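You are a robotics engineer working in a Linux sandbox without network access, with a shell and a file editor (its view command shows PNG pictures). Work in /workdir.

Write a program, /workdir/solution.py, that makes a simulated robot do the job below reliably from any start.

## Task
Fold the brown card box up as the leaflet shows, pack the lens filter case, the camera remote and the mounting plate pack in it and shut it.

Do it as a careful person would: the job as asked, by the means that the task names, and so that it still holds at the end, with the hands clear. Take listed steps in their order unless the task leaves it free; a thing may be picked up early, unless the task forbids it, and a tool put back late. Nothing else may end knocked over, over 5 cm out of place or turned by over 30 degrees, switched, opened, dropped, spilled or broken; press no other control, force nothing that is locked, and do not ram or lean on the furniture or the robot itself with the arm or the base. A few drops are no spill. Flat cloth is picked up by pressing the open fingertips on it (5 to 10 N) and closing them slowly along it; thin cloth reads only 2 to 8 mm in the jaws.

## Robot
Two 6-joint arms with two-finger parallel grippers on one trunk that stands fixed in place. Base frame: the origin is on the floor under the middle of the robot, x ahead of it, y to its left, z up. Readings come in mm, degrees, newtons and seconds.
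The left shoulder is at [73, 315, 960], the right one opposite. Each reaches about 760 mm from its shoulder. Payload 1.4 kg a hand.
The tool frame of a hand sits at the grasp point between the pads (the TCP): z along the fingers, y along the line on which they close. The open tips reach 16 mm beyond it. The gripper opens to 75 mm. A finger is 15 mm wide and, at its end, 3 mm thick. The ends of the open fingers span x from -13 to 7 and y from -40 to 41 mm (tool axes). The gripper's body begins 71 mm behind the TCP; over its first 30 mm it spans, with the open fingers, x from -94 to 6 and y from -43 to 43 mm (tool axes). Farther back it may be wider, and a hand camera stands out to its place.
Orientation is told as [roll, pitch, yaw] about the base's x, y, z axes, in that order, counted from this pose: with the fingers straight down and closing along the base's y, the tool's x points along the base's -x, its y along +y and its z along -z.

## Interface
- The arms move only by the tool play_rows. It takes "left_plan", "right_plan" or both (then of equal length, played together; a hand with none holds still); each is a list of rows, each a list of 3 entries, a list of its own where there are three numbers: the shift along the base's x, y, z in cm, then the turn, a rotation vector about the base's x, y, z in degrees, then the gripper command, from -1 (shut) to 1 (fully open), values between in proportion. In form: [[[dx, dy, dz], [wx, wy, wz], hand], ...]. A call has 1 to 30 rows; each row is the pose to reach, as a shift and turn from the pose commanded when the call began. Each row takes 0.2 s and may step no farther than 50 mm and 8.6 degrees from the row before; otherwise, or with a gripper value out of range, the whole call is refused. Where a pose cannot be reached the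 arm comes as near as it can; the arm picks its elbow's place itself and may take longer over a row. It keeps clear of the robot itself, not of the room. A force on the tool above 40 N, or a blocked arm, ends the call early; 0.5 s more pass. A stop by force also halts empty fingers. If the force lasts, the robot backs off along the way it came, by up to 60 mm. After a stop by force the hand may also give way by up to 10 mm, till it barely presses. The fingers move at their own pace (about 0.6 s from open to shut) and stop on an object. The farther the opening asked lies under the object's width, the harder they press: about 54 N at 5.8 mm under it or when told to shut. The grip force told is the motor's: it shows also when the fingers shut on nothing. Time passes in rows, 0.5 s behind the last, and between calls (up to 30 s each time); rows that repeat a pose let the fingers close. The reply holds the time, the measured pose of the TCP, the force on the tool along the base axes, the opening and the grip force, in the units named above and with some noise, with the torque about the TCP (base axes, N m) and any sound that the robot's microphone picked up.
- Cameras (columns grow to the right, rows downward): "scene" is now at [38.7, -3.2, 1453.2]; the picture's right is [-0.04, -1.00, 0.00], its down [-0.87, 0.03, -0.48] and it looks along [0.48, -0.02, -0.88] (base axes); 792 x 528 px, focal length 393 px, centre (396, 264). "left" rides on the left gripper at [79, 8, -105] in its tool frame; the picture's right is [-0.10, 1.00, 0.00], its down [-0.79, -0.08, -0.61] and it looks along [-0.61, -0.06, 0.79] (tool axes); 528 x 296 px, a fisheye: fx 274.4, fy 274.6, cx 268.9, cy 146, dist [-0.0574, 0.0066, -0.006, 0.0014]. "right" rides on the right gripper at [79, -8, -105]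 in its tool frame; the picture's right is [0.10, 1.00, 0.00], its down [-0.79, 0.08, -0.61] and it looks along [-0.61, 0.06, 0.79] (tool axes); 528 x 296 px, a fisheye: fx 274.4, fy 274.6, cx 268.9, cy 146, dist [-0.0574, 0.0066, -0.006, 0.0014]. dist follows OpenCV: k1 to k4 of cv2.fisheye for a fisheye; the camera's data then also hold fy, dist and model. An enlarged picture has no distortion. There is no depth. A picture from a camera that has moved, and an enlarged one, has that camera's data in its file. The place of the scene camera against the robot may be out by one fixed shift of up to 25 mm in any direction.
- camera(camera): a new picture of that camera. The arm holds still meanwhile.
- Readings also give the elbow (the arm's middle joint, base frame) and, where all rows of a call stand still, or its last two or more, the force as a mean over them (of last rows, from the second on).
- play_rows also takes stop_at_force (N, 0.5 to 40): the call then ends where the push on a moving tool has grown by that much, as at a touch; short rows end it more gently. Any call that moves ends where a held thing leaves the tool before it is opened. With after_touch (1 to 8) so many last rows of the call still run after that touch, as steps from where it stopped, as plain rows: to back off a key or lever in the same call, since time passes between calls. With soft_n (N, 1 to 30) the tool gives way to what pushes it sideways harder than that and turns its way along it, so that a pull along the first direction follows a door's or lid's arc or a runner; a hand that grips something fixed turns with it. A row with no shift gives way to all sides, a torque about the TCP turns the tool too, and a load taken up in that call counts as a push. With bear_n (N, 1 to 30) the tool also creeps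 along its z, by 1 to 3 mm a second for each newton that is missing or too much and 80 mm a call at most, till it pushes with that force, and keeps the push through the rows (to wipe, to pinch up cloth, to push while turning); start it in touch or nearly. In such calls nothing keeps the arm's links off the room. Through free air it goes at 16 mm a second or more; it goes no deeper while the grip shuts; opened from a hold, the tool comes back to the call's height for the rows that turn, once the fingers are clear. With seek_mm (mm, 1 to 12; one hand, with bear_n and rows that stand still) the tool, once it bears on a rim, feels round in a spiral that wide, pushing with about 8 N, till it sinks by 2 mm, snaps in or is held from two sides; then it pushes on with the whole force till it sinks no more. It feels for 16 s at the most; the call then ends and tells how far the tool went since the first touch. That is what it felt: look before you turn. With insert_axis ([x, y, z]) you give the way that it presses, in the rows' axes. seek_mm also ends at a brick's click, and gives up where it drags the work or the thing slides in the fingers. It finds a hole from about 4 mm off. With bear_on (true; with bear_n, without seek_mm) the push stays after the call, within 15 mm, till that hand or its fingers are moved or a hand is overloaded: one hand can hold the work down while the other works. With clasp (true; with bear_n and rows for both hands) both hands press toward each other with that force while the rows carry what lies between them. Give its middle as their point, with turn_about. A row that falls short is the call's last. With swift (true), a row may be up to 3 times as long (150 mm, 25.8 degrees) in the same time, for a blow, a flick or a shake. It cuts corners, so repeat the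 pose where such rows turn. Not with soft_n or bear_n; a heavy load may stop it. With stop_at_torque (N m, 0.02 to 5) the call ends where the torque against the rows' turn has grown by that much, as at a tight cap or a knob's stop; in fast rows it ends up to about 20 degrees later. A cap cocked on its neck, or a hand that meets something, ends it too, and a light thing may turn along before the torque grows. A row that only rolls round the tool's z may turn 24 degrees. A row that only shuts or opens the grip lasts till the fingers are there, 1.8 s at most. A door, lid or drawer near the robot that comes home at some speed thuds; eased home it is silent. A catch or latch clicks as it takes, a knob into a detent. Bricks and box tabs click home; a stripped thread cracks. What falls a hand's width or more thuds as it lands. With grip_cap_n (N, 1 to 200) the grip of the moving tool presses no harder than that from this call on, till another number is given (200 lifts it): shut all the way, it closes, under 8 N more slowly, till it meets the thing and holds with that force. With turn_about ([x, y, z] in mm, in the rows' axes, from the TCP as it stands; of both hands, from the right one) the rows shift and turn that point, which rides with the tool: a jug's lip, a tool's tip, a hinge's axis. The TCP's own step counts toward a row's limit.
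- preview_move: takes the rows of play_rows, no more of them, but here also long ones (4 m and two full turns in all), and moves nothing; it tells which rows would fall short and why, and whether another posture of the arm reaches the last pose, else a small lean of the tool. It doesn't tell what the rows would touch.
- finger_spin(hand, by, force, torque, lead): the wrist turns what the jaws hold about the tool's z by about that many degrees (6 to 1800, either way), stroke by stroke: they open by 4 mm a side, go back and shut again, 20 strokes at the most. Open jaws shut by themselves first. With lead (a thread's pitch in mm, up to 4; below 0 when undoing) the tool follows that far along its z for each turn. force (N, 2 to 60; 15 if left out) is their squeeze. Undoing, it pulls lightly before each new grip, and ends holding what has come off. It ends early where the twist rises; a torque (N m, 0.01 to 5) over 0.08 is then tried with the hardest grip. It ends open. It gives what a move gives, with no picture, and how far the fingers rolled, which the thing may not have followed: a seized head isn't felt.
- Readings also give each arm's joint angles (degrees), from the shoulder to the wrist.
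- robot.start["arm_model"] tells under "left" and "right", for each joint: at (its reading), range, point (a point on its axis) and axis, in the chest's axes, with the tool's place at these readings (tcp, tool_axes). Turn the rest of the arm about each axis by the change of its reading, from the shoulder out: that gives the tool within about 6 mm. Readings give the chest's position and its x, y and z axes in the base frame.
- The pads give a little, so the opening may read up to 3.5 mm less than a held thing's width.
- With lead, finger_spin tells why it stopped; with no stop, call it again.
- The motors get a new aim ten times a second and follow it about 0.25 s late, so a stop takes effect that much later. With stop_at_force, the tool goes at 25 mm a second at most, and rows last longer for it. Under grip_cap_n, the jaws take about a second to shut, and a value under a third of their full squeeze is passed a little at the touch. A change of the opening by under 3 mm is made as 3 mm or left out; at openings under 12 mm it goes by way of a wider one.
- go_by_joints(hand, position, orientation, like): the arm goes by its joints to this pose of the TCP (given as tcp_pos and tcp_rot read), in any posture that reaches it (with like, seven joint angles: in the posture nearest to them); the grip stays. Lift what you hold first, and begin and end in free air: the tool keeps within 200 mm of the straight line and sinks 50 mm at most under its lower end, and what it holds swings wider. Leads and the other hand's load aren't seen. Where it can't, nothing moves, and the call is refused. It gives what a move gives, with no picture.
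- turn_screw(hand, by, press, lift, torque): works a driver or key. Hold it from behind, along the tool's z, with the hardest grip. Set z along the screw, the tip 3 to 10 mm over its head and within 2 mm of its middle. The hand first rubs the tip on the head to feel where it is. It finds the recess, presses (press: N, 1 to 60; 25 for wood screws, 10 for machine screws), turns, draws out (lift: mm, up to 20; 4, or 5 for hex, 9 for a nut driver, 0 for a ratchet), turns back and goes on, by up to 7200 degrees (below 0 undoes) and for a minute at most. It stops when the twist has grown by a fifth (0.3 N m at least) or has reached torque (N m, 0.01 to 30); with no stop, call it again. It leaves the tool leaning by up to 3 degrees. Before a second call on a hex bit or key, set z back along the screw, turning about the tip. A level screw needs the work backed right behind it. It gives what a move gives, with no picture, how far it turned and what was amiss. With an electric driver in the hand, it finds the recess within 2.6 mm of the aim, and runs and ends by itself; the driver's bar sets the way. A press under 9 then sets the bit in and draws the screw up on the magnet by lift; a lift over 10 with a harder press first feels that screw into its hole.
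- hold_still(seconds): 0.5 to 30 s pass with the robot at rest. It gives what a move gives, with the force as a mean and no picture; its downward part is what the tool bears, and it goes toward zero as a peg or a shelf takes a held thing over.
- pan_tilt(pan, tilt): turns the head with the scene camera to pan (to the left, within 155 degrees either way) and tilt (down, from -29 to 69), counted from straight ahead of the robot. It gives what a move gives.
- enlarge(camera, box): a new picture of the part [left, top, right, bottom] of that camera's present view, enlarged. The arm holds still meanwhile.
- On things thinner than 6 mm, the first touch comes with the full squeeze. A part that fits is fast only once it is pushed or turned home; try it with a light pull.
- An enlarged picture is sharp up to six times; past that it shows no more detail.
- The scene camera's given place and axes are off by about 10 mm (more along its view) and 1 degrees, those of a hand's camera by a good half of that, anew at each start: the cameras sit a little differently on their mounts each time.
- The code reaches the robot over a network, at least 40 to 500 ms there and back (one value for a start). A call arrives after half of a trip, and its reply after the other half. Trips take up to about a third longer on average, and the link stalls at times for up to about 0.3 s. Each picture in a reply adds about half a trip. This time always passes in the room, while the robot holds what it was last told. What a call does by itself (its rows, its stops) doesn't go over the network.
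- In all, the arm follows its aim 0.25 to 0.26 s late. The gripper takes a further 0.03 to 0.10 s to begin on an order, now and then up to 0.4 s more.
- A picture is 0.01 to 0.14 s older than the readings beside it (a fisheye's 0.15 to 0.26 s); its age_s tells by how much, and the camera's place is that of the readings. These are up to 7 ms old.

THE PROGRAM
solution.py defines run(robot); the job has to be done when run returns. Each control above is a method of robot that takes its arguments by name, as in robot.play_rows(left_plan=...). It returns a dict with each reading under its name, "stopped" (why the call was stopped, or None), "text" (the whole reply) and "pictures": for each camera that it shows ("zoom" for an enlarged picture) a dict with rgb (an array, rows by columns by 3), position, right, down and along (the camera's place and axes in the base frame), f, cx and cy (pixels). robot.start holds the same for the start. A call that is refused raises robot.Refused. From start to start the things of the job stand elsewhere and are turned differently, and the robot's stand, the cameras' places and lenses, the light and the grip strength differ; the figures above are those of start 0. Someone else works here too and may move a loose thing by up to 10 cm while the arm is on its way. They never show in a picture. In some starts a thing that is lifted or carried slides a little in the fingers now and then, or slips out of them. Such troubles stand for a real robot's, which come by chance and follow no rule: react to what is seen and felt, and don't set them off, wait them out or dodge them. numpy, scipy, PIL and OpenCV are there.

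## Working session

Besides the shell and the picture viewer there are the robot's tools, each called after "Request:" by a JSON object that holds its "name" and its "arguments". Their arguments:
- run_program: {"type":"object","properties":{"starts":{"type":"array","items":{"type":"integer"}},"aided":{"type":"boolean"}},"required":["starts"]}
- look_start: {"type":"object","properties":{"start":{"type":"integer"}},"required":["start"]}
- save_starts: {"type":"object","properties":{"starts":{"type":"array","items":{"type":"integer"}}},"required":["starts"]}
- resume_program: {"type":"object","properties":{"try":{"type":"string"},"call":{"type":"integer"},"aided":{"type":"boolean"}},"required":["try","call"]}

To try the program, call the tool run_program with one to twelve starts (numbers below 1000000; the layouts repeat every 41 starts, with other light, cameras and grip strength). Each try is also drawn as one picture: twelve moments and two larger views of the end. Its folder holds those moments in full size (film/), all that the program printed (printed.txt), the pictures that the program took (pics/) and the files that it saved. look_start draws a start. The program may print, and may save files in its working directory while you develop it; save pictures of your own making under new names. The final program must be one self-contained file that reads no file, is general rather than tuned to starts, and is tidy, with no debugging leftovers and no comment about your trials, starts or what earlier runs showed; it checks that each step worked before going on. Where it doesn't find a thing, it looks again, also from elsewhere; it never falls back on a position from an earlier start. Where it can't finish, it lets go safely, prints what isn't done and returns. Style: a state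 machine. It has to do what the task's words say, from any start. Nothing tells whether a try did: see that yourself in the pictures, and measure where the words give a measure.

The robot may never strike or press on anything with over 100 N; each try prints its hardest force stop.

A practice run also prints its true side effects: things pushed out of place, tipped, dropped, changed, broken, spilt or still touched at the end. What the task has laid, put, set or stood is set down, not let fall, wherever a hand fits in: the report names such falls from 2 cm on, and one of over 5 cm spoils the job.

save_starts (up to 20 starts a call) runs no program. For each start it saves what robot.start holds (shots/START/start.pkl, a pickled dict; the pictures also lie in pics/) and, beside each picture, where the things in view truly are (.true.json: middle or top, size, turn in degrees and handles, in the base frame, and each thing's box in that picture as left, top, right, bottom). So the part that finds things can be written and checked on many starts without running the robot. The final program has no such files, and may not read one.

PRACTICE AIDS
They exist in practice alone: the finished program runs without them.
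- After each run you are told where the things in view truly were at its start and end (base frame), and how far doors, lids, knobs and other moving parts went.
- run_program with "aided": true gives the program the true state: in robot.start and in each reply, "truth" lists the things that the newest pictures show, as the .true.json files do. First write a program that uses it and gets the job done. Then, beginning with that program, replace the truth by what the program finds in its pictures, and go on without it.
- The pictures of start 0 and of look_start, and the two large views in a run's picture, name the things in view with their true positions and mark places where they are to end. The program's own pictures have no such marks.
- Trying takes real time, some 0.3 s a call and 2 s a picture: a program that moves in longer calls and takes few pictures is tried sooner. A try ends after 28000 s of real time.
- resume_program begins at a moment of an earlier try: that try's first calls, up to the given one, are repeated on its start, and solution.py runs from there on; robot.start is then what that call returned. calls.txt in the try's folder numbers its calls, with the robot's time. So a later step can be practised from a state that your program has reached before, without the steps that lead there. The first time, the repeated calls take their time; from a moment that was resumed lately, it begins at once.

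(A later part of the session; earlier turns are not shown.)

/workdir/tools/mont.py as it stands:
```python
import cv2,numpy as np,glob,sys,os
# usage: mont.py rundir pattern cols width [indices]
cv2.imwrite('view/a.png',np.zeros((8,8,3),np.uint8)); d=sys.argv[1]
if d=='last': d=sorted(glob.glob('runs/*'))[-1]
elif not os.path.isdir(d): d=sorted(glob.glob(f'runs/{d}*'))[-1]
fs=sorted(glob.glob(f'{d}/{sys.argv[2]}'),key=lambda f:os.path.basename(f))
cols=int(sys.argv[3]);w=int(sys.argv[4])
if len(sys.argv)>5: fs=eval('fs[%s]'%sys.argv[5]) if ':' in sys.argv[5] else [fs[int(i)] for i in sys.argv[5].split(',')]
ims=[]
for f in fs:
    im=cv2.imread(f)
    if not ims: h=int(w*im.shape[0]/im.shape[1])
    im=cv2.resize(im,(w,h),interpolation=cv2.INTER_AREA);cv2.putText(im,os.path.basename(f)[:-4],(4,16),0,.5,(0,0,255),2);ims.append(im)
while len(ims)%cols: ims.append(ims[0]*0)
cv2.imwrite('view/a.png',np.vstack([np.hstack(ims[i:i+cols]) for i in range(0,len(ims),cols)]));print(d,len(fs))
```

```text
truly, at the start (base frame, mm): brown card box middle [521.0, 148.0, 741.0], turned -166.0 degrees; lens filter case middle [393.0, 519.0, 748.0], turned 114.0 degrees; brown card box inside top [521.0, 146.0, 743.0], turned -166.0 degrees; camera remote middle [553.0, 443.0, 748.0], turned -114.0 degrees; mounting plate pack middle [418.0, -245.0, 748.0], turned 61.0 degrees; brown card box right front ear middle [375.0, 233.0, 741.0], turned to -0.0 degrees (shut 90.0, open 0.0); brown card box inner wall middle [476.0, 329.0, 741.0], turned to -0.0 degrees (shut 90.0, open 0.0); brown card box wall top middle [484.0, 297.0, 741.0], turned to -0.0 degrees (shut 90.0, open 0.0); brown card box front wall middle [492.0, 265.0, 741.0], turned to -0.0 degrees (shut 90.0, open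 0.0); brown card box right back ear middle [432.0, 4.0, 741.0], turned to 0.0 degrees (shut 90.0, open 0.0); brown card box right side middle [403.0, 118.0, 741.0], turned to -0.0 degrees (shut 90.0, open 0.0); brown card box right lid wing middle [472.0, -113.0, 741.0], turned to 0.0 degrees (shut 90.0, open 0.0); brown card box left front ear middle [610.0, 291.0, 741.0], turned to -0.0 degrees (shut 90.0, open 0.0); brown card box back wall middle [550.0, 30.0, 741.0], turned to -0.0 degrees (shut 90.0, open 0.0); brown card box left side middle [638.0, 177.0, 741.0], turned to 0.0 degrees (shut 90.0, open 0.0); brown card box lid middle [578.0, -83.0, 741.0], turned to 0.0 degrees (shut 90.0, open 0.0)
truly, at the end (base frame, mm): brown card box middle [430.0, 117.0, 741.0], turned 176.0 degrees; camera remote middle [404.0, 151.0, 751.0], turned -94.0 degrees; brown card box wall top middle [436.0, 205.0, 801.0], turned to 84.4 degrees (shut 90.0, open 0.0); brown card box front wall middle [436.0, 209.0, 771.0], turned to 89.6 degrees (shut 90.0, open 0.0); brown card box inner wall middle [435.0, 202.0, 772.0], turned to 94.9 degrees (shut 90.0, open 0.0); brown card box lid flap middle [435.0, 197.0, 776.0], turned to 88.0 degrees (shut 90.0, open 0.0); brown card box right side middle [339.0, 123.0, 771.0], turned to 89.6 degrees (shut 90.0, open 0.0); brown card box right lid wing middle [344.0, 119.0, 778.0], turned to 91.3 degrees (shut 90.0, open 0.0); brown card box lid middle [430.0, 110.0, 801.0], turned to 91.8 degrees (shut 90.0, open 0.0)
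truly, parts that move: brown card box right front ear turns from 90 (shut) to 0 (open) degrees: -0 at the start, -4.3 to 150.7 on the way, 89.6 at the end; brown card box inner wall turns from 90 (shut) to 0 (open) degrees: -0 at the start, -0.3 to 121.4 on the way, 94.9 at the end; brown card box wall top turns from 90 (shut) to 0 (open) degrees: -0 at the start, -0.1 to 87.8 on the way, 84.4 at the end; brown card box front wall turns from 90 (shut) to 0 (open) degrees: -0 at the start, -0.2 to 90.9 on the way, 89.6 at the end; brown card box right back ear turns from 90 (shut) to 0 (open) degrees: 0 at the start, -4.8 to 157.7 on the way, 90.2 at the end; brown card box right side turns from 90 (shut) to 0 (open) degrees: -0 at the start, -0 to 137.9 on the way, 89.6 at the end; brown card box right lid wing turns from 90 (shut) to 0 (open) degrees: 0 at the start, 0 to 155 on the way, 91.3 at the end; brown card box left front ear turns from 90 (shut) to 0 (open) degrees: -0 at the start, -22.1 to 150.2 on the way, 89.6 at the end
The box is folded, packed and shut.

start 125: the program ran to its end; ended at 909 s after 670 calls; force stops 0; side effects: none; picture: runs/103_start125/film.png
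truly, at the start (base frame, mm): brown card box middle [503.0, 108.0, 741.0], turned 173.0 degrees; lens filter case middle [374.0, 358.0, 748.0], turned -55.0 degrees; brown card box inside top [503.0, 106.0, 743.0], turned 173.0 degrees; camera remote middle [306.0, 439.0, 748.0], turned -92.0 degrees; mounting plate pack middle [347.0, -415.0, 748.0], turned 140.0 degrees; brown card box right lid wing middle [366.0, -119.0, 741.0], turned to 0.0 degrees (shut 90.0, open 0.0); brown card box right back ear middle [369.0, 5.0, 741.0], turned to 0.0 degrees (shut 90.0, open 0.0); brown card box right front ear middle [397.0, 239.0, 741.0], turned to -0.0 degrees (shut 90.0, open 0.0); brown card box right side middle [383.0, 122.0, 741.0], turned to -0.0 degrees (shut 90.0, open 0.0); brown card box lid middle [476.0, -128.0, 741.0], turned to 0.0 degrees (shut 90.0, open 0.0); brown card box back wall middle [489.0, -13.0, 741.0], turned to -0.0 degrees (shut 90.0, open 0.0); brown card box front wall middle [517.0, 228.0, 741.0], turned to -0.0 degrees (shut 90.0, open 0.0); brown card box wall top middle [521.0, 261.0, 741.0], turned to -0.0 degrees (shut 90.0, open 0.0); brown card box lid flap middle [463.0, -239.0, 741.0], turned to 0.0 degrees (shut 90.0, open 0.0); brown card box inner wall middle [525.0, 293.0, 741.0], turned to -0.0 degrees (shut 90.0, open 0.0); brown card box left lid wing middle [585.0, -145.0, 741.0], turned to 0.0 degrees (shut 90.0, open 0.0)
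truly, at the end (base frame, mm): brown card box middle [430.0, 139.0, 741.0], turned -180.0 degrees; lens filter case middle [468.0, 119.0, 751.0], turned -2.0 degrees; camera remote middle [404.0, 172.0, 751.0], turned -89.0 degrees; brown card box wall top middle [430.0, 227.0, 801.0], turned to 85.3 degrees (shut 90.0, open 0.0); brown card box front wall middle [430.0, 231.0, 771.0], turned to 89.5 degrees (shut 90.0, open 0.0); brown card box inner wall middle [430.0, 224.0, 772.0], turned to 94.0 degrees (shut 90.0, open 0.0); brown card box lid flap middle [430.0, 219.0, 777.0], turned to 88.1 degrees (shut 90.0, open 0.0); brown card box right side middle [338.0, 139.0, 771.0], turned to 89.5 degrees (shut 90.0, open 0.0); brown card box right lid wing middle [344.0, 136.0, 778.0], turned to 93.5 degrees (shut 90.0, open 0.0); brown card box lid middle [430.0, 132.0, 801.0], turned to 91.7 degrees (shut 90.0, open 0.0)
truly, parts that move: brown card box right lid wing turns from 90 (shut) to 0 (open) degrees: 0 at the start, 0 to 158.7 on the way, 93.5 at the end; brown card box right back ear turns from 90 (shut) to 0 (open) degrees: 0 at the start, -5.6 to 157.3 on the way, 90.4 at the end; brown card box right front ear turns from 90 (shut) to 0 (open) degrees: -0 at the start, -5.5 to 149.9 on the way, 89.6 at the end; brown card box right side turns from 90 (shut) to 0 (open) degrees: -0 at the start, -0 to 138.4 on the way, 89.5 at the end; brown card box lid turns from 90 (shut) to 0 (open) degrees: 0 at the start, -1.2 to 92.7 on the way, 91.7 at the end; brown card box back wall turns from 90 (shut) to 0 (open) degrees: -0 at the start, -0.5 to 90.4 on the way, 87.9 at the end; brown card box front wall turns from 90 (shut) to 0 (open) degrees: -0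 at the start, -0.2 to 90.9 on the way, 89.5 at the end; brown card box wall top turns from 90 (shut) to 0 (open) degrees: -0 at the start, -0.2 to 89.2 on the way, 85.3 at the end
The box is folded, packed and shut.

start 126: the program ran to its end; ended at 936 s after 698 calls; force stops 1, the hardest at 40 N; side effects: none; picture: runs/103_start126/film.png
truly, at the start (base frame, mm): brown card box middle [505.0, -41.0, 741.0], turned 163.0 degrees; lens filter case middle [337.0, 188.0, 748.0], turned 79.0 degrees; brown card box inside top [504.0, -43.0, 743.0], turned 163.0 degrees; mounting plate pack middle [542.0, -445.0, 748.0], turned 100.0 degrees; brown card box right back ear middle [355.0, -119.0, 741.0], turned to 0.0 degrees (shut 90.0, open 0.0); brown card box right side middle [389.0, -6.0, 741.0], turned to -0.0 degrees (shut 90.0, open 0.0); brown card box right lid wing middle [330.0, -241.0, 741.0], turned to 0.0 degrees (shut 90.0, open 0.0); brown card box right front ear middle [423.0, 106.0, 741.0], turned to -0.0 degrees (shut 90.0, open 0.0); brown card box back wall middle [470.0, -157.0, 741.0], turned to -0.0 degrees (shut 90.0, open 0.0); brown card box lid middle [437.0, -268.0, 741.0], turned to 0.0 degrees (shut 90.0, open 0.0); brown card box front wall middle [540.0, 75.0, 741.0], turned to -0.0 degrees (shut 90.0, open 0.0); brown card box wall top middle [549.0, 107.0, 741.0], turned to -0.0 degrees (shut 90.0, open 0.0); brown card box lid flap middle [405.0, -375.0, 741.0], turned to 0.0 degrees (shut 90.0, open 0.0); brown card box inner wall middle [558.0, 138.0, 741.0], turned to -0.0 degrees (shut 90.0, open 0.0); brown card box left back ear middle [587.0, -188.0, 741.0], turned to 0.0 degrees (shut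 90.0, open 0.0); brown card box left lid wing middle [541.0, -304.0, 741.0], turned to 0.0 degrees (shut 90.0, open 0.0)
truly, at the end (base frame, mm): brown card box middle [416.0, 150.0, 741.0], turned -179.0 degrees; lens filter case middle [459.0, 129.0, 751.0], turned -1.0 degrees; camera remote middle [390.0, 180.0, 751.0], turned -88.0 degrees; brown card box wall top middle [414.0, 239.0, 801.0], turned to 84.3 degrees (shut 90.0, open 0.0); brown card box front wall middle [414.0, 242.0, 771.0], turned to 89.6 degrees (shut 90.0, open 0.0); brown card box inner wall middle [414.0, 235.0, 772.0], turned to 95.0 degrees (shut 90.0, open 0.0); brown card box lid flap middle [414.0, 230.0, 776.0], turned to 87.9 degrees (shut 90.0, open 0.0); brown card box right side middle [324.0, 148.0, 771.0], turned to 89.5 degrees (shut 90.0, open 0.0); brown card box right lid wing middle [330.0, 145.0, 778.0], turned to 92.4 degrees (shut 90.0, open 0.0); brown card box lid middle [416.0, 143.0, 801.0], turned to 91.9 degrees (shut 90.0, open 0.0)
truly, parts that move: brown card box right back ear turns from 90 (shut) to 0 (open) degrees: 0 at the start, -6.6 to 156.4 on the way, 89.5 at the end; brown card box right side turns from 90 (shut) to 0 (open) degrees: -0 at the start, -0 to 139 on the way, 89.5 at the end; brown card box right lid wing turns from 90 (shut) to 0 (open) degrees: 0 at the start, 0 to 156.8 on the way, 92.4 at the end; brown card box right front ear turns from 90 (shut) to 0 (open) degrees: -0 at the start, -6.5 to 149.5 on the way, 89.6 at the end; brown card box back wall turns from 90 (shut) to 0 (open) degrees: -0 at the start, -0.6 to 90.4 on the way, 87.9 at the end; brown card box lid turns from 90 (shut) to 0 (open) degrees: 0 at the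 start, -1.2 to 92.2 on the way, 91.9 at the end; brown card box front wall turns from 90 (shut) to 0 (open) degrees: -0 at the start, -0.2 to 91 on the way, 89.6 at the end; brown card box wall top turns from 90 (shut) to 0 (open) degrees: -0 at the start, -0.2 to 88.1 on the way, 84.3 at the end
The box is folded, packed and shut.
```

View /workdir/runs/103_start122/film.png

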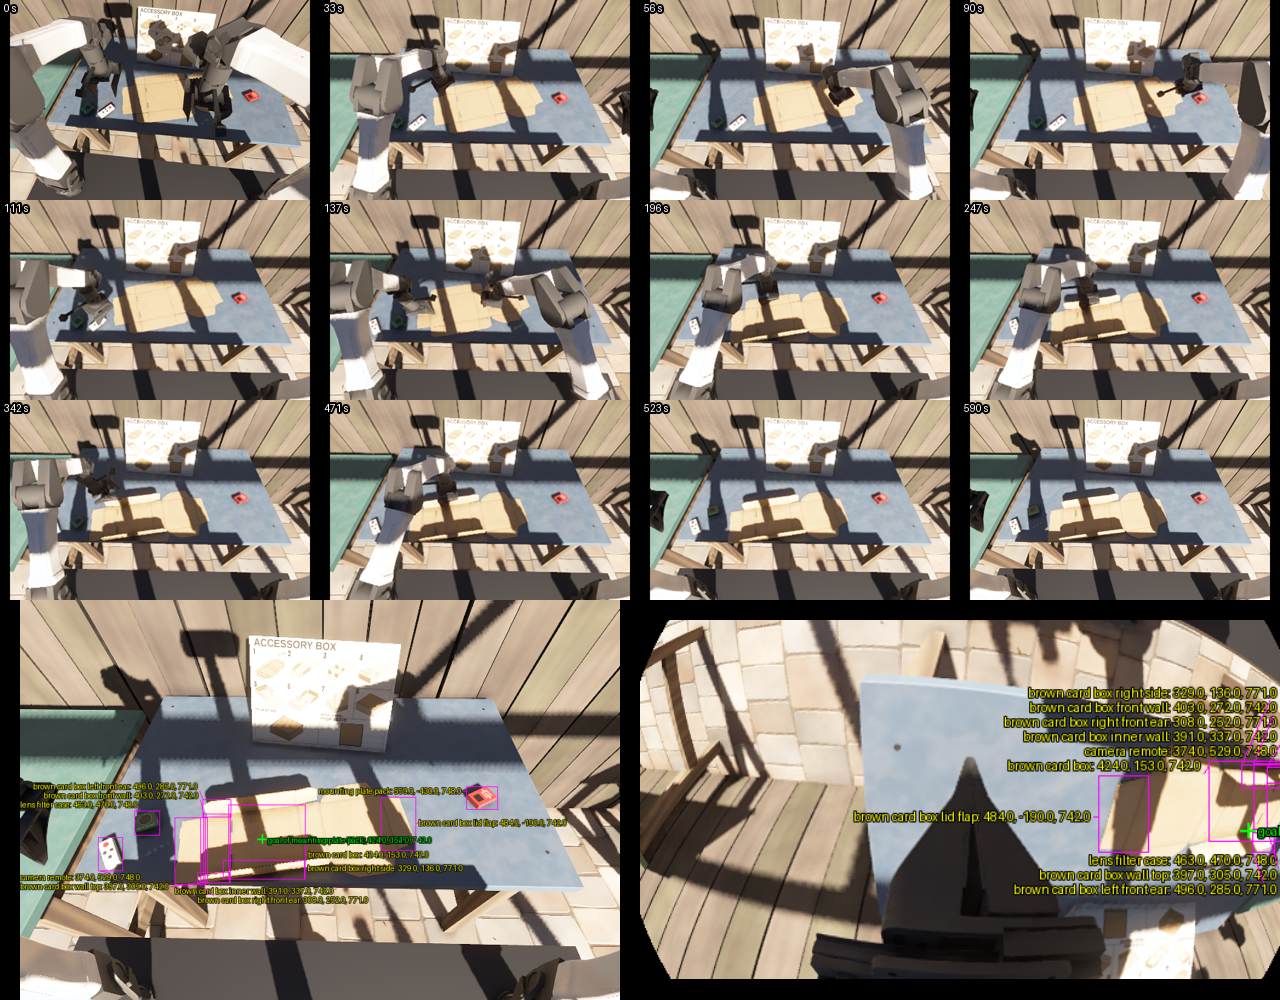

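```bash
cd /workdir && sed -n 1,100p src/f_job.py; sed -n 192,290p src/f_job.py; ls runs/103_start122/pics/*.png | sed 's/.*\///' | awk -F_ '$1>138' | tr '\n' ' '
```

```text
# ---------------------------------------------------------------------------------------------
# The job
# ---------------------------------------------------------------------------------------------

STARTED = 13
EDGE_ON = 55
EAR_ANGLES = {"near front ear": (72, 151), "far front ear": (72, 151),
              "far back ear": (86, 154), "near back ear": (86, 158)}
WING_PEAKS = (158, 163, 168)
PRY_OFFSETS = (0, -6, 0, 5, -11, -5, 9)
IN_BOX = {"lens filter case": (44, -23), "camera remote": (-24, 31), "mounting plate pack": (-35, -25)}
ROOM_IN_BOX = vec(-82, -84), vec(82, 76)


def work_places(edge):
    """Where the arms can do each part of the job, on a table whose near edge is at this x."""
    return {
        "near": Place(max(395, edge + 182), 140, 10),
        "far": Place(np.clip(edge + 180, 370, 410), 140, 10),
        "tray": Place(np.clip(edge + 180, 390, 410), 140, 10),
        "near wing": Place(max(450, edge + 215), 50, -13),
        "lid": Place(np.clip(edge + 125, 450, 460), 50, -13),
        "back": Place(np.clip(edge + 100, 420, 435), 130, 0),
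        "right hand": Place(np.clip(edge + 80, 400, 425), 10, 0),
    }


class Job:
    """A state machine: each state looks, acts on what it sees and names the state that follows."""

    def __init__(self, robot):
        self.rig = Rig(robot)
        self.hands = Hands(self.rig)
        self.eyes = Eyes(self.rig)
        self.box = None
        self.places = {}
        self.unconfirmed = {}
        self.misses = dict.fromkeys(PANELS, 0)
        self.state = "survey"
        self.states = {
            "survey": (self.survey, "find the blank"),
            "sides": (self.fold_sides, "fold the sides up"),
            "ears": (self.fold_ears, "turn the ears in"),
            "front": (self.fold_front, "roll the front wall in"),
            "lid panels": (self.fold_lid_panels, "fold the lid's wings and flap"),
            "back": (self.fold_back, "raise the back wall"),
            "pack": (self.pack, "pack the things"),
            "shut": (self.shut, "shut the box"),
        }

    def run(self):
        try:
            while self.state != "done":
                self.state = self.states[self.state][0]()
            print("The box is folded, packed and shut.")
        except (Stuck, self.rig.robot.Refused, ValueError, IndexError, cv2.error) as trouble:
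            self.let_go()
            names = list(self.states)
            left = [self.states[name][1] for name in names[names.index(self.state):]]
            print(f"Stopped: {trouble}. Not done: {'; '.join(left)}.")

    def let_go(self):
        try:
            self.rig.park()
        except self.rig.robot.Refused:
            pass

    def look(self, place=None, **expected):
        """See the box anew. Angles that the last move should have changed are given as ranges."""
        self.rig.park()
        box = self.eyes.box(self.box, place, expected)
        for name, item in self.eyes.last_seen.items():
            if self.box.contains(item):
                spot = box.place.world(self.box.place.local(item.origin))
                self.eyes.last_seen[name] = Place(*spot[:2], item.yaw + box.place.yaw - self.box.place.yaw)
        self.box = box
        return box

    def survey(self):
        self.rig.park()
        self.box = self.eyes.survey()
        self.places = work_places(self.eyes.table_edge)
        return "sides"

    def bring(self, goal, tolerance=(15, 5)):
        """Move the box to a place on the table, after taking loose things out of its way."""
        self.clear_way(goal)
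        for _ in range(4):
            if self.box.place.near(goal, *tolerance):
                return
            if max(self.box.angles["near"], self.box.angles["far"]) > 60:
                self.hands.carry(self.box, goal)
            else:
                self.hands.drag(self.box.place, goal, self.eyes.table_edge)
            self.look(goal)
        if not self.box.place.near(goal, 30, 10):
            raise Stuck("the box does not slide to its place")


    def pry(self, name, hand):
        """Pry at a panel. After a miss, the fingers land a little differently."""
        before = self.box.angles[name]
        offset = PRY_OFFSETS[self.misses[name] % len(PRY_OFFSETS)]
        self.hands.pry(self.box, name, hand, self.eyes.table_edge, offset)
        self.misses[name] += self.look(**{name: (0, 45)}).angles[name] < max(before + 2, 5)

    def stand_up(self, name, hand, start, finish, least):
        """Pry a panel off the table at one place, and fold it at another until it rests upright."""
        missed = False
        for _ in range(20):
            angle = self.box.angles[name]
            if angle >= least:
                return
            if angle < STARTED + 12 * missed:
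                self.bring(start)
                self.pry(name, hand)
                missed = False
            else:
                self.clear_way(finish)
                missed = not self.hands.fold_over(self.box, name, hand, finish)
                opposite = [side for side in SIDES if name in SIDES and self.box.angles[side] > 60]
                self.look(finish, **dict.fromkeys(opposite, (55, 95)) | {name: (0, 100)})
                if not missed and EDGE_ON < self.box.angles[name] < least:
                    self.look(**{name: (least, 100)})
        if self.box.angles[name] < least - 5:
            raise Stuck(f"the {name} panel does not stay up")

    def crease_wing(self, name, least):
        """Press a standing wing over, ever farther, until it rests at an angle."""
        for peak in WING_PEAKS:
            if self.box.angles[name] >= least:
                return
            self.bring(self.places["lid"], (25, 7))
            self.hands.flatten(self.box, name, "right", peak)
            self.look(**{name: (70, 110)})

    def fold_sides(self):
        places = self.places
        if self.box.place.x < 400:
            self.stand_up("far", "left", places["far"], places["far"], 74)
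        self.stand_up("near", "left", places["near"], places["tray"], 74)
        self.stand_up("far", "left", places["far"], places["tray"], 74)
        return "ears"

    def fold_ears(self):
        """A back ear that rests short of a right angle would lie over the back wall and wedge it."""
        for more in (0, 4, 7, 7):
            ears = [name for name, (least, _) in EAR_ANGLES.items() if self.box.angles[name] < least]
            if not ears:
                break
            self.bring(self.places["tray"])
            hold = self.hands.hold("right", self.box.place, 0, -305, 10, lean=(0, -25))
            for name in ears:
                self.hands.turn_ear(self.box, name, EAR_ANGLES[name][1] + more)
            self.hands.unhold(hold)
            self.look(**dict.fromkeys(ears, (0, 110)), near=(70, 100), far=(70, 100))
        if min(map(self.box.angles.get, EAR_ANGLES)) < 72:
            raise Stuck("an ear does not stay in")
        return "front"

    def fold_front(self):
        missed, silent = False, 0
        for _ in range(16):
            self.bring(self.places["tray"], (20, 6))
            angles = self.box.angles
            if angles["front"] > 28:
                clicked = self.hands.roll_front(self.box)
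                if clicked:
                    self.box = self.box.changed(front=90, top=83, inner=97, near=90, far=90)
                    self.look()
                else:
                    self.look(front=(20, 92), top=(0, 90), inner=(0, 100), near=(60, 92), far=(60, 92))
                silent += not clicked
                if self.box.angles["front"] > 82 and (clicked or silent > 3):
                    return "lid panels"
            elif angles["inner"] + angles["top"] < STARTED + 12 * missed:
                self.pry("inner", "left")
                missed = False
            else:
                missed = not self.hands.lift_front(self.box)
                self.look(front=(0, 70), inner=(0, 70))
        raise Stuck("the front wall's tabs do not click in")

    def fold_lid_panels(self):
        """A wing only goes into the box if it rests at a right angle or more."""
        places = self.places
        for name, start in (("near wing", places["near wing"]), ("far wing", places["lid"])):
            self.stand_up(name, "right", start, places["lid"], 65)
            self.crease_wing(name, 90)
        self.stand_up("flap", "right", places["lid"], places["lid"], 73)
        for name in ("near wing", "far wing"):
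            self.crease_wing(name, 88)
        return "back"

    def fold_back(self):
        self.bring(self.places["back"])
        for _ in range(3):
139_zoom.png 140_scene.png 141_zoom.png 142_scene.png 143_zoom.png 144_zoom.png 145_zoom.png 146_zoom.png 149_left.png 164_zoom.png 165_zoom.png 166_zoom.png 167_zoom.png 182_zoom.png 200_zoom.png 201_zoom.png 202_zoom.png 203_zoom.png 216_zoom.png 217_zoom.png 218_zoom.png 219_zoom.png 220_zoom.png 240_zoom.png 241_zoom.png 242_zoom.png 243_zoom.png 256_zoom.png 257_zoom.png 258_zoom.png 259_zoom.png 274_zoom.png 275_zoom.png 276_zoom.png 277_zoom.png 292_zoom.png 293_zoom.png 294_zoom.png 295_zoom.png 311_zoom.png 312_zoom.png 314_zoom.png 315_zoom.png 330_zoom.png 331_zoom.png 332_zoom.png 333_zoom.png 349_zoom.png 350_zoom.png 351_zoom.png 352_zoom.png 368_zoom.png 369_zoom.png 370_zoom.png 371_zoom.png 385_zoom.png 386_zoom.png 387_zoom.png 388_zoom.png 403_zoom.png 405_zoom.png 406_zoom.png 407_zoom.png 415_zoom.png 431_zoom.png 432_zoom.png 433_zoom.png 434_zoom.png 437_left.png 451_zoom.png 452_zoom.png 453_zoom.png 454_zoom.png 470_zoom.png 471_zoom.png 472_zoom.png 473_zoom.png 487_zoom.png 488_zoom.png 489_zoom.png 490_zoom.png 505_zoom.png 506_zoom.png 507_zoom.png 508_zoom.png 519_zoom.png 520_zoom.png 521_zoom.png 522_zoom.png 530_zoom.png 542_zoom.png 543_zoom.png 544_zoom.png 546_zoom.png 560_zoom.png 561_zoom.png 562_zoom.png 563_zoom.png 578_zoom.png 579_zoom.png 580_zoom.png 581_zoom.png 596_zoom.png 597_zoom.png 598_zoom.png 599_zoom.png 615_zoom.png 
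```

```bash
cd /workdir && ls tools dev; wc -l src/*; cat src/c_model.py | sed -n 1,400p
```

```text
dev:
_resume.py
check.py
e1.py
e10.py
e11.py
e12.py
e13.py
e14.py
e15.py
e16.py
e17.py
e18.py
e19.py
e2.py
e20.py
e21.py
e22.py
e23.py
e2b.py
e3.py
e4.py
e5.py
e6.py
e7.py
e8.py
e9.py
fold1.py
fold10.py
fold2.py
fold3.py
fold4.py
fold5.py
fold6.py
fold7.py
fold8.py
fold9.py
hooks.py
lib0.py
lib1.py
snap.py
t_a.py
t_body.py
t_cal.py
t_drag.py
t_shut.py
truth_eyes.py
x1.py
x2.py

tools:
L
Q
R
S
bench.py
crop.py
d.py
dry.py
geom.py
ibench.py
km.py
lib.py
maps.py
mk
mock.py
mont.py
plot.py
rbench.py
rch.py
reach.py
reach2.py
rect.py
resume.py
rvar.py
summ.py
top.py
top2.py
   240 src/a_geometry.py
   291 src/b_rig.py
   110 src/c_model.py
   584 src/d_vision.py
   583 src/e_skills.py
   357 src/f_job.py
  2165 total


# ---------------------------------------------------------------------------------------------
# The box and the things to pack
# ---------------------------------------------------------------------------------------------

HALF = 91.6
WALL = 59.0
LID = 173.0
CARD = 3.0

ITEMS = {"lens filter case": (54, 54), "camera remote": (34, 82), "mounting plate pack": (44, 66)}
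ITEM_HEIGHT = 16.0


def item_corners(name, place):
    width, depth = ITEMS[name]
    return place.world(grid((-width / 2, width / 2), (-depth / 2, depth / 2), (0, ITEM_HEIGHT)))


def both_sides(points):
    """A closed outline from its half at a > 0."""
    return points + [(-a, b) for a, b in points[::-1]]


def panel_table():
    """For each panel: its parent, a point on its crease, the way inward from there, its outline."""
    panels = {
        "floor": (None, (0, 0), (0, 1), both_sides([(HALF, -HALF), (HALF, HALF)])),
        "front": ("floor", (0, HALF), (0, -1), both_sides([(HALF, HALF), (HALF, 150.6)])),
        "top": ("front", (0, 150.6), (0, -1), both_sides([(89, 150.6), (89, 157.4)])),
        "inner": ("top", (0, 157.4), (0, -1), both_sides([(88, 157.4), (86, 214.5)])),
        "back": ("floor", (0, -HALF), (0, 1), both_sides([(HALF, -150.7), (HALF, -HALF)])),
        "lid": ("back", (0, -150.7), (0, 1), both_sides([(87.5, -323.7), (87.5, -150.7)])),
        "flap": ("lid", (0, -323.7), (0, 1), both_sides([(70.5, -374), (82.5, -323.7)])),
    }
    ear = [(94.5, 88.4), (149, 88.4), (149, 127), (137.5, 147.7), (94.5, 147.7)]
    wing = [(87, -157.4), (102, -161), (116, -174), (128, -192), (138, -212.5), (138, -296.5), (87, -316.5)]
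    for name, sign in (("near", -1), ("far", 1)):
        side = [(HALF, -88.4), (150.8, -88.4), (150.8, 88.4), (HALF, 88.4)]
        panels[name] = ("floor", (sign * HALF, 0), (-sign, 0), [(sign * a, b) for a, b in side])
        panels[name + " wing"] = ("lid", (sign * 87, -255), (-sign, 0), [(sign * a, b) for a, b in wing])
        for end, way in ((" front ear", 1), (" back ear", -1)):
            panels[name + end] = (name, (sign * 120, way * 88.4), (0, -way), [(sign * a, way * b) for a, b in ear])
    return panels


PANELS = panel_table()
PARENTS = [list(PANELS).index(parent) for parent, *_ in PANELS.values() if parent]
CREASE_POINTS = np.array([(*point, 0) for _, point, _, _ in PANELS.values()], float)
CREASE_AXES = np.array([turn(2, atand(inward[1], inward[0])) for _, _, inward, _ in PANELS.values()])
SOLIDS = np.array([[(a, b, z) for a, b in (outline * 2)[:7] for z in (-CARD / 2, CARD / 2)]
                   for *_, outline in PANELS.values()])
SIDES = ("near", "far")
DEPTH = {"near": WALL, "far": WALL, "inner": 57, "near wing": 51, "far wing": 51, "flap": 50}
PLAY = {"near": (-55, 55), "far": (-55, 55), "inner": (16, 20),
        "near wing": (-25, 25), "far wing": (-25, 25), "flap": (25, 45)}


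class Box:
    """Where the box is and how far each panel is folded."""

    def __init__(self, place, angles=None):
        self.place = place
        self.angles = dict.fromkeys(PANELS, 0.0) | (angles or {})

    def changed(self, place=None, **angles):
        return Box(place or self.place, self.angles | angles)

    def transforms(self):
        """For each panel, the turn and shift that take it from the flat blank into the robot's frame."""
        folds = CREASE_AXES @ turn(1, vec(*map(self.angles.get, PANELS))) @ np.swapaxes(CREASE_AXES, 1, 2)
        turns, shifts = [self.place.axes], [self.place.point(0, 0, CARD / 2)]
        for parent, fold, pivot in zip(PARENTS, folds[1:], CREASE_POINTS[1:]):
            turns.append(turns[parent] @ fold)
            shifts.append(shifts[parent] + (turns[parent] - turns[-1]) @ pivot)
        return np.array(turns), np.array(shifts)

    def solids(self):
        """The panels' corners in the robot's frame."""
        turns, shifts = self.transforms()
        return SOLIDS @ np.swapaxes(turns, 1, 2) + shifts[:, None]

    def standing(self):
        """The parts of the panels that rise above the things and may hide them."""
        solids = self.solids()
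        return np.maximum(solids[solids[..., 2].max(axis=1) > TABLE + 30], (-np.inf, -np.inf, TABLE + 20))

    def corners(self):
        return self.solids().reshape(-1, 3)

    def contains(self, place):
        return abs(self.place.local(place.origin)[:2]).max() < HALF


def ray(angle):
    """The direction (u, z) of a panel that is folded up by this angle."""
    return vec(-cosd(angle), sind(angle))


def on_inner_wall(fold, distance):
    """A point (u, z) on the outside of the inner wall, rolled over the upright front wall."""
    top = max(5, fold - 115)
    return vec(0, CARD / 2 + WALL) + 6.8 * ray(90 + top) + distance * ray(90 + fold) + CARD / 2 * ray(fold)


def on_lid(back, lid, distance, inside=0):
    """A point (u, z) on the lid, seen from the back wall's crease."""
    return (vec(0, CARD / 2) + WALL * ray(back) + distance * ray(back + lid)
            + inside * ray(back + lid + 90))
```

```bash
cd /workdir && python3 tools/mont.py runs/103_start122 'pics/2[45][06]_zoom.png' 2 720; ls runs/103_start122/pics/24*; cat tools/mk; cat dev/check.py
```

```text
runs/103_start122 2
runs/103_start122/pics/240_zoom.json
runs/103_start122/pics/240_zoom.png
runs/103_start122/pics/241_zoom.json
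runs/103_start122/pics/241_zoom.png
runs/103_start122/pics/242_zoom.json
runs/103_start122/pics/242_zoom.png
runs/103_start122/pics/243_zoom.json
runs/103_start122/pics/243_zoom.png
#!/bin/bash
# mk files... : source parts + hooks + experiment
cd /workdir; cat src/[a-z]_*.py dev/hooks.py "$@" > solution.py; python3 -m py_compile solution.py


AIDED=lambda:'box' in TRUTH
def keep(tag,**info):
    DATA.append(dict(tag=tag,n=NCALL[0],sign=RIG[0].sign,truth=dict(TRUTH),fresh=set(FRESH),**info)); pickle.dump(DATA,open('data.pkl','wb'))
def pk(b): return (b.place.x,b.place.y,b.place.yaw,dict(b.angles))
def after(cls,name):
    def deco(fn):
        f=getattr(cls,name)
        def g(self,*a,**k):
            r=f(self,*a,**k); fn(self,r,*a,**k); return r
        setattr(cls,name,g)
    return deco
OFF=[None]; LASTQ=[0]; LASTV=[None]
def mine(P):
    T,M=OFF[0]; p=M.world(T.local(P.origin)); return Place(p[0],p[1],P.yaw+M.yaw-T.yaw)
@after(Eyes,'enlarged')
def _(s,v,*a): LASTV[0]=NCALL[0]
@after(BoxFit,'quality')
def _(s,q,b):
    LASTQ[0]=q
    if q<=.5: log('  lowq %.2f'%q,show(b))
@after(Eyes,'survey')
def _(s,b):
    log('survey',NCALL[0],show(b),'edge',s.table_edge,'sign',s.rig.sign,'colours',np.round(s.colours,2).tolist())
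    for h,c in s.cameras.items(): log('  ',h,int(np.any(c.weights,axis=(1,2)).sum()),len(c.views),c.errors)
    if AIDED(): OFF[0]=(true_box(s.rig).place,b.place); log('   true',show(true_box(s.rig)))
    keep('survey',box=pk(b),head=(s.head.position,s.head.axes,s.head.focal,s.head.centre),colours=s.colours,background=s.background.astype(np.float16),edge=s.table_edge,errors={h:c.errors for h,c in s.cameras.items()},told={h:[(p.position,p.axes) for p in c.poses] for h,c in s.cameras.items()})
    cv2.imwrite('room.png',np.uint8(np.clip(s.room*3,0,255))[::-1,::-1])
@after(Eyes,'box')
def _(s,b,former,goal,expected):
    err=''
    if AIDED():
        GOT.clear(); T=true_box(s.rig,b); T.place=mine(T.place); e=T.place.local(b.place.origin)[:2]; ey=wrap(b.place.yaw-T.place.yaw)
        err=' '.join('%s:%.0f'%(k,T.angles[n]) for n,k in SHORT.items() if abs(b.angles[n]-T.angles[n])>(2.4 if 'wing' in n else 3.4) and n not in('top',) and not(n=='inner' and b.angles['front']>80))
        if length(e)>2.5 or abs(ey)>1: err+=' POS %s %.1f'%(e,ey)
        if TRUTH['box']['tilt']: err+=' tilt %s'%TRUTH['box']['tilt']
    log('   ',NCALL[0],show(b,former),*(['q%.2f'%LASTQ[0]] if LASTQ[0]<.65 else []),*(['| true',err] if err else []))
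    keep('box',prior=pk(former),goal=goal and (goal.x,goal.y,goal.yaw),expected=expected,now=pk(b),true=pk(T) if AIDED() else None)
WAS={}
def cmp_item(s,n,P,tag):
    t=''
    if AIDED() and OFF[0] and n in TRUTH:
        T,z,tilt=true_items(s.rig)[n]; T=mine(T); d=length(T.origin-P.origin) if P else 0
        if P and (d>4 or abs(wrap(T.yaw-P.yaw,90))>5) or not P or z>5 or tilt: t='| true (%.0f,%.0f,%.0f) z%d tilt%d'%(T.x,T.y,T.yaw,z,tilt)
    if t or not P or n not in WAS or length(WAS[n].origin-P.origin)>5: log('   ',NCALL[0],tag,n.split()[-1],'(%.0f,%.0f,%.0f)'%(P.x,P.y,P.yaw) if P else None,t)
    if P: WAS[n]=P
@after(Eyes,'items')
def _(s,r,box):
    for n,P in r.items(): cmp_item(s,n,P,'items')
@after(Eyes,'item')
def _(s,r,n,near,box,hand=None):
    if hand or not r: cmp_item(s,n,r,'hover' if hand else 'zoom')
    if hand: keep('hover',name=n,near=(near.x,near.y,near.yaw),hand=hand,told=(s.rig.told(hand).position,s.rig.told(hand).axes))
_run=run
def run(robot):
    note(robot.start)
    try: _run(robot)
    except Exception:
        import traceback; log(traceback.format_exc()); raise
    log('end',NCALL[0],'clock',RIG[0].reading['clock'],*([show(true_box(RIG[0]))]+['%s %s z%d t%d'%(n.split()[-1],true_box(RIG[0]).place.local(P.origin)[:2],z,t) for n,(P,z,t) in true_items(RIG[0]).items()] if AIDED() else []))
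TR=open('trace.txt','w'); SNAP=[None]; SCN=[]
def zoom_at(rig,P,w):
    if not SCN: SCN.append(_call(rig,'camera',camera='scene')['pictures']['scene']); NCALL[0]+=1
    p=SCN[0]; d=P*(1,rig.sign,1)-p['position']; z=d@p['along']; u,v=p['cx']+p['f']*d@p['right']/z,p['cy']+p['f']*d@p['down']/z; h=w/2*p['f']/z
    try: rig.call('enlarge',camera='scene',box=[int(u-h),int(v-h*2/3),int(u+h),int(v+h*2/3)])
    except Exception: pass
_go=Plane.go
def traced_go(self,*poses,**k):
    r=_go(self,*poses,**k); w=self.width(); f=sys._getframe(1); F=self.rig.force(self.hand)
    print(NCALL[0],f.f_code.co_name,f.f_lineno,self.hand[0],'out',self.where(-w/2),'in',self.where(w/2),'w %.1f roll %.1f pc %.0f sq %.0f'%(w,self.roll(),self.pressure_centre(),self.rig.squeeze(self.hand)),'F',vec(F@self.inward,F@self.along,F[2]),'' if r else 'STOP',file=TR,flush=True)
    if SNAP[0] and f.f_code.co_name in SNAP[0]: zoom_at(self.rig,self.point(-25,10),200)
    return r
Plane.go=traced_go
_pry=Job.pry
def pry_watched(self,name,hand):
    SNAP[0]=('pry',) if 1<=self.misses[name]<=2 else None
    _pry(self,name,hand); SNAP[0]=None
Job.pry=pry_watched
```

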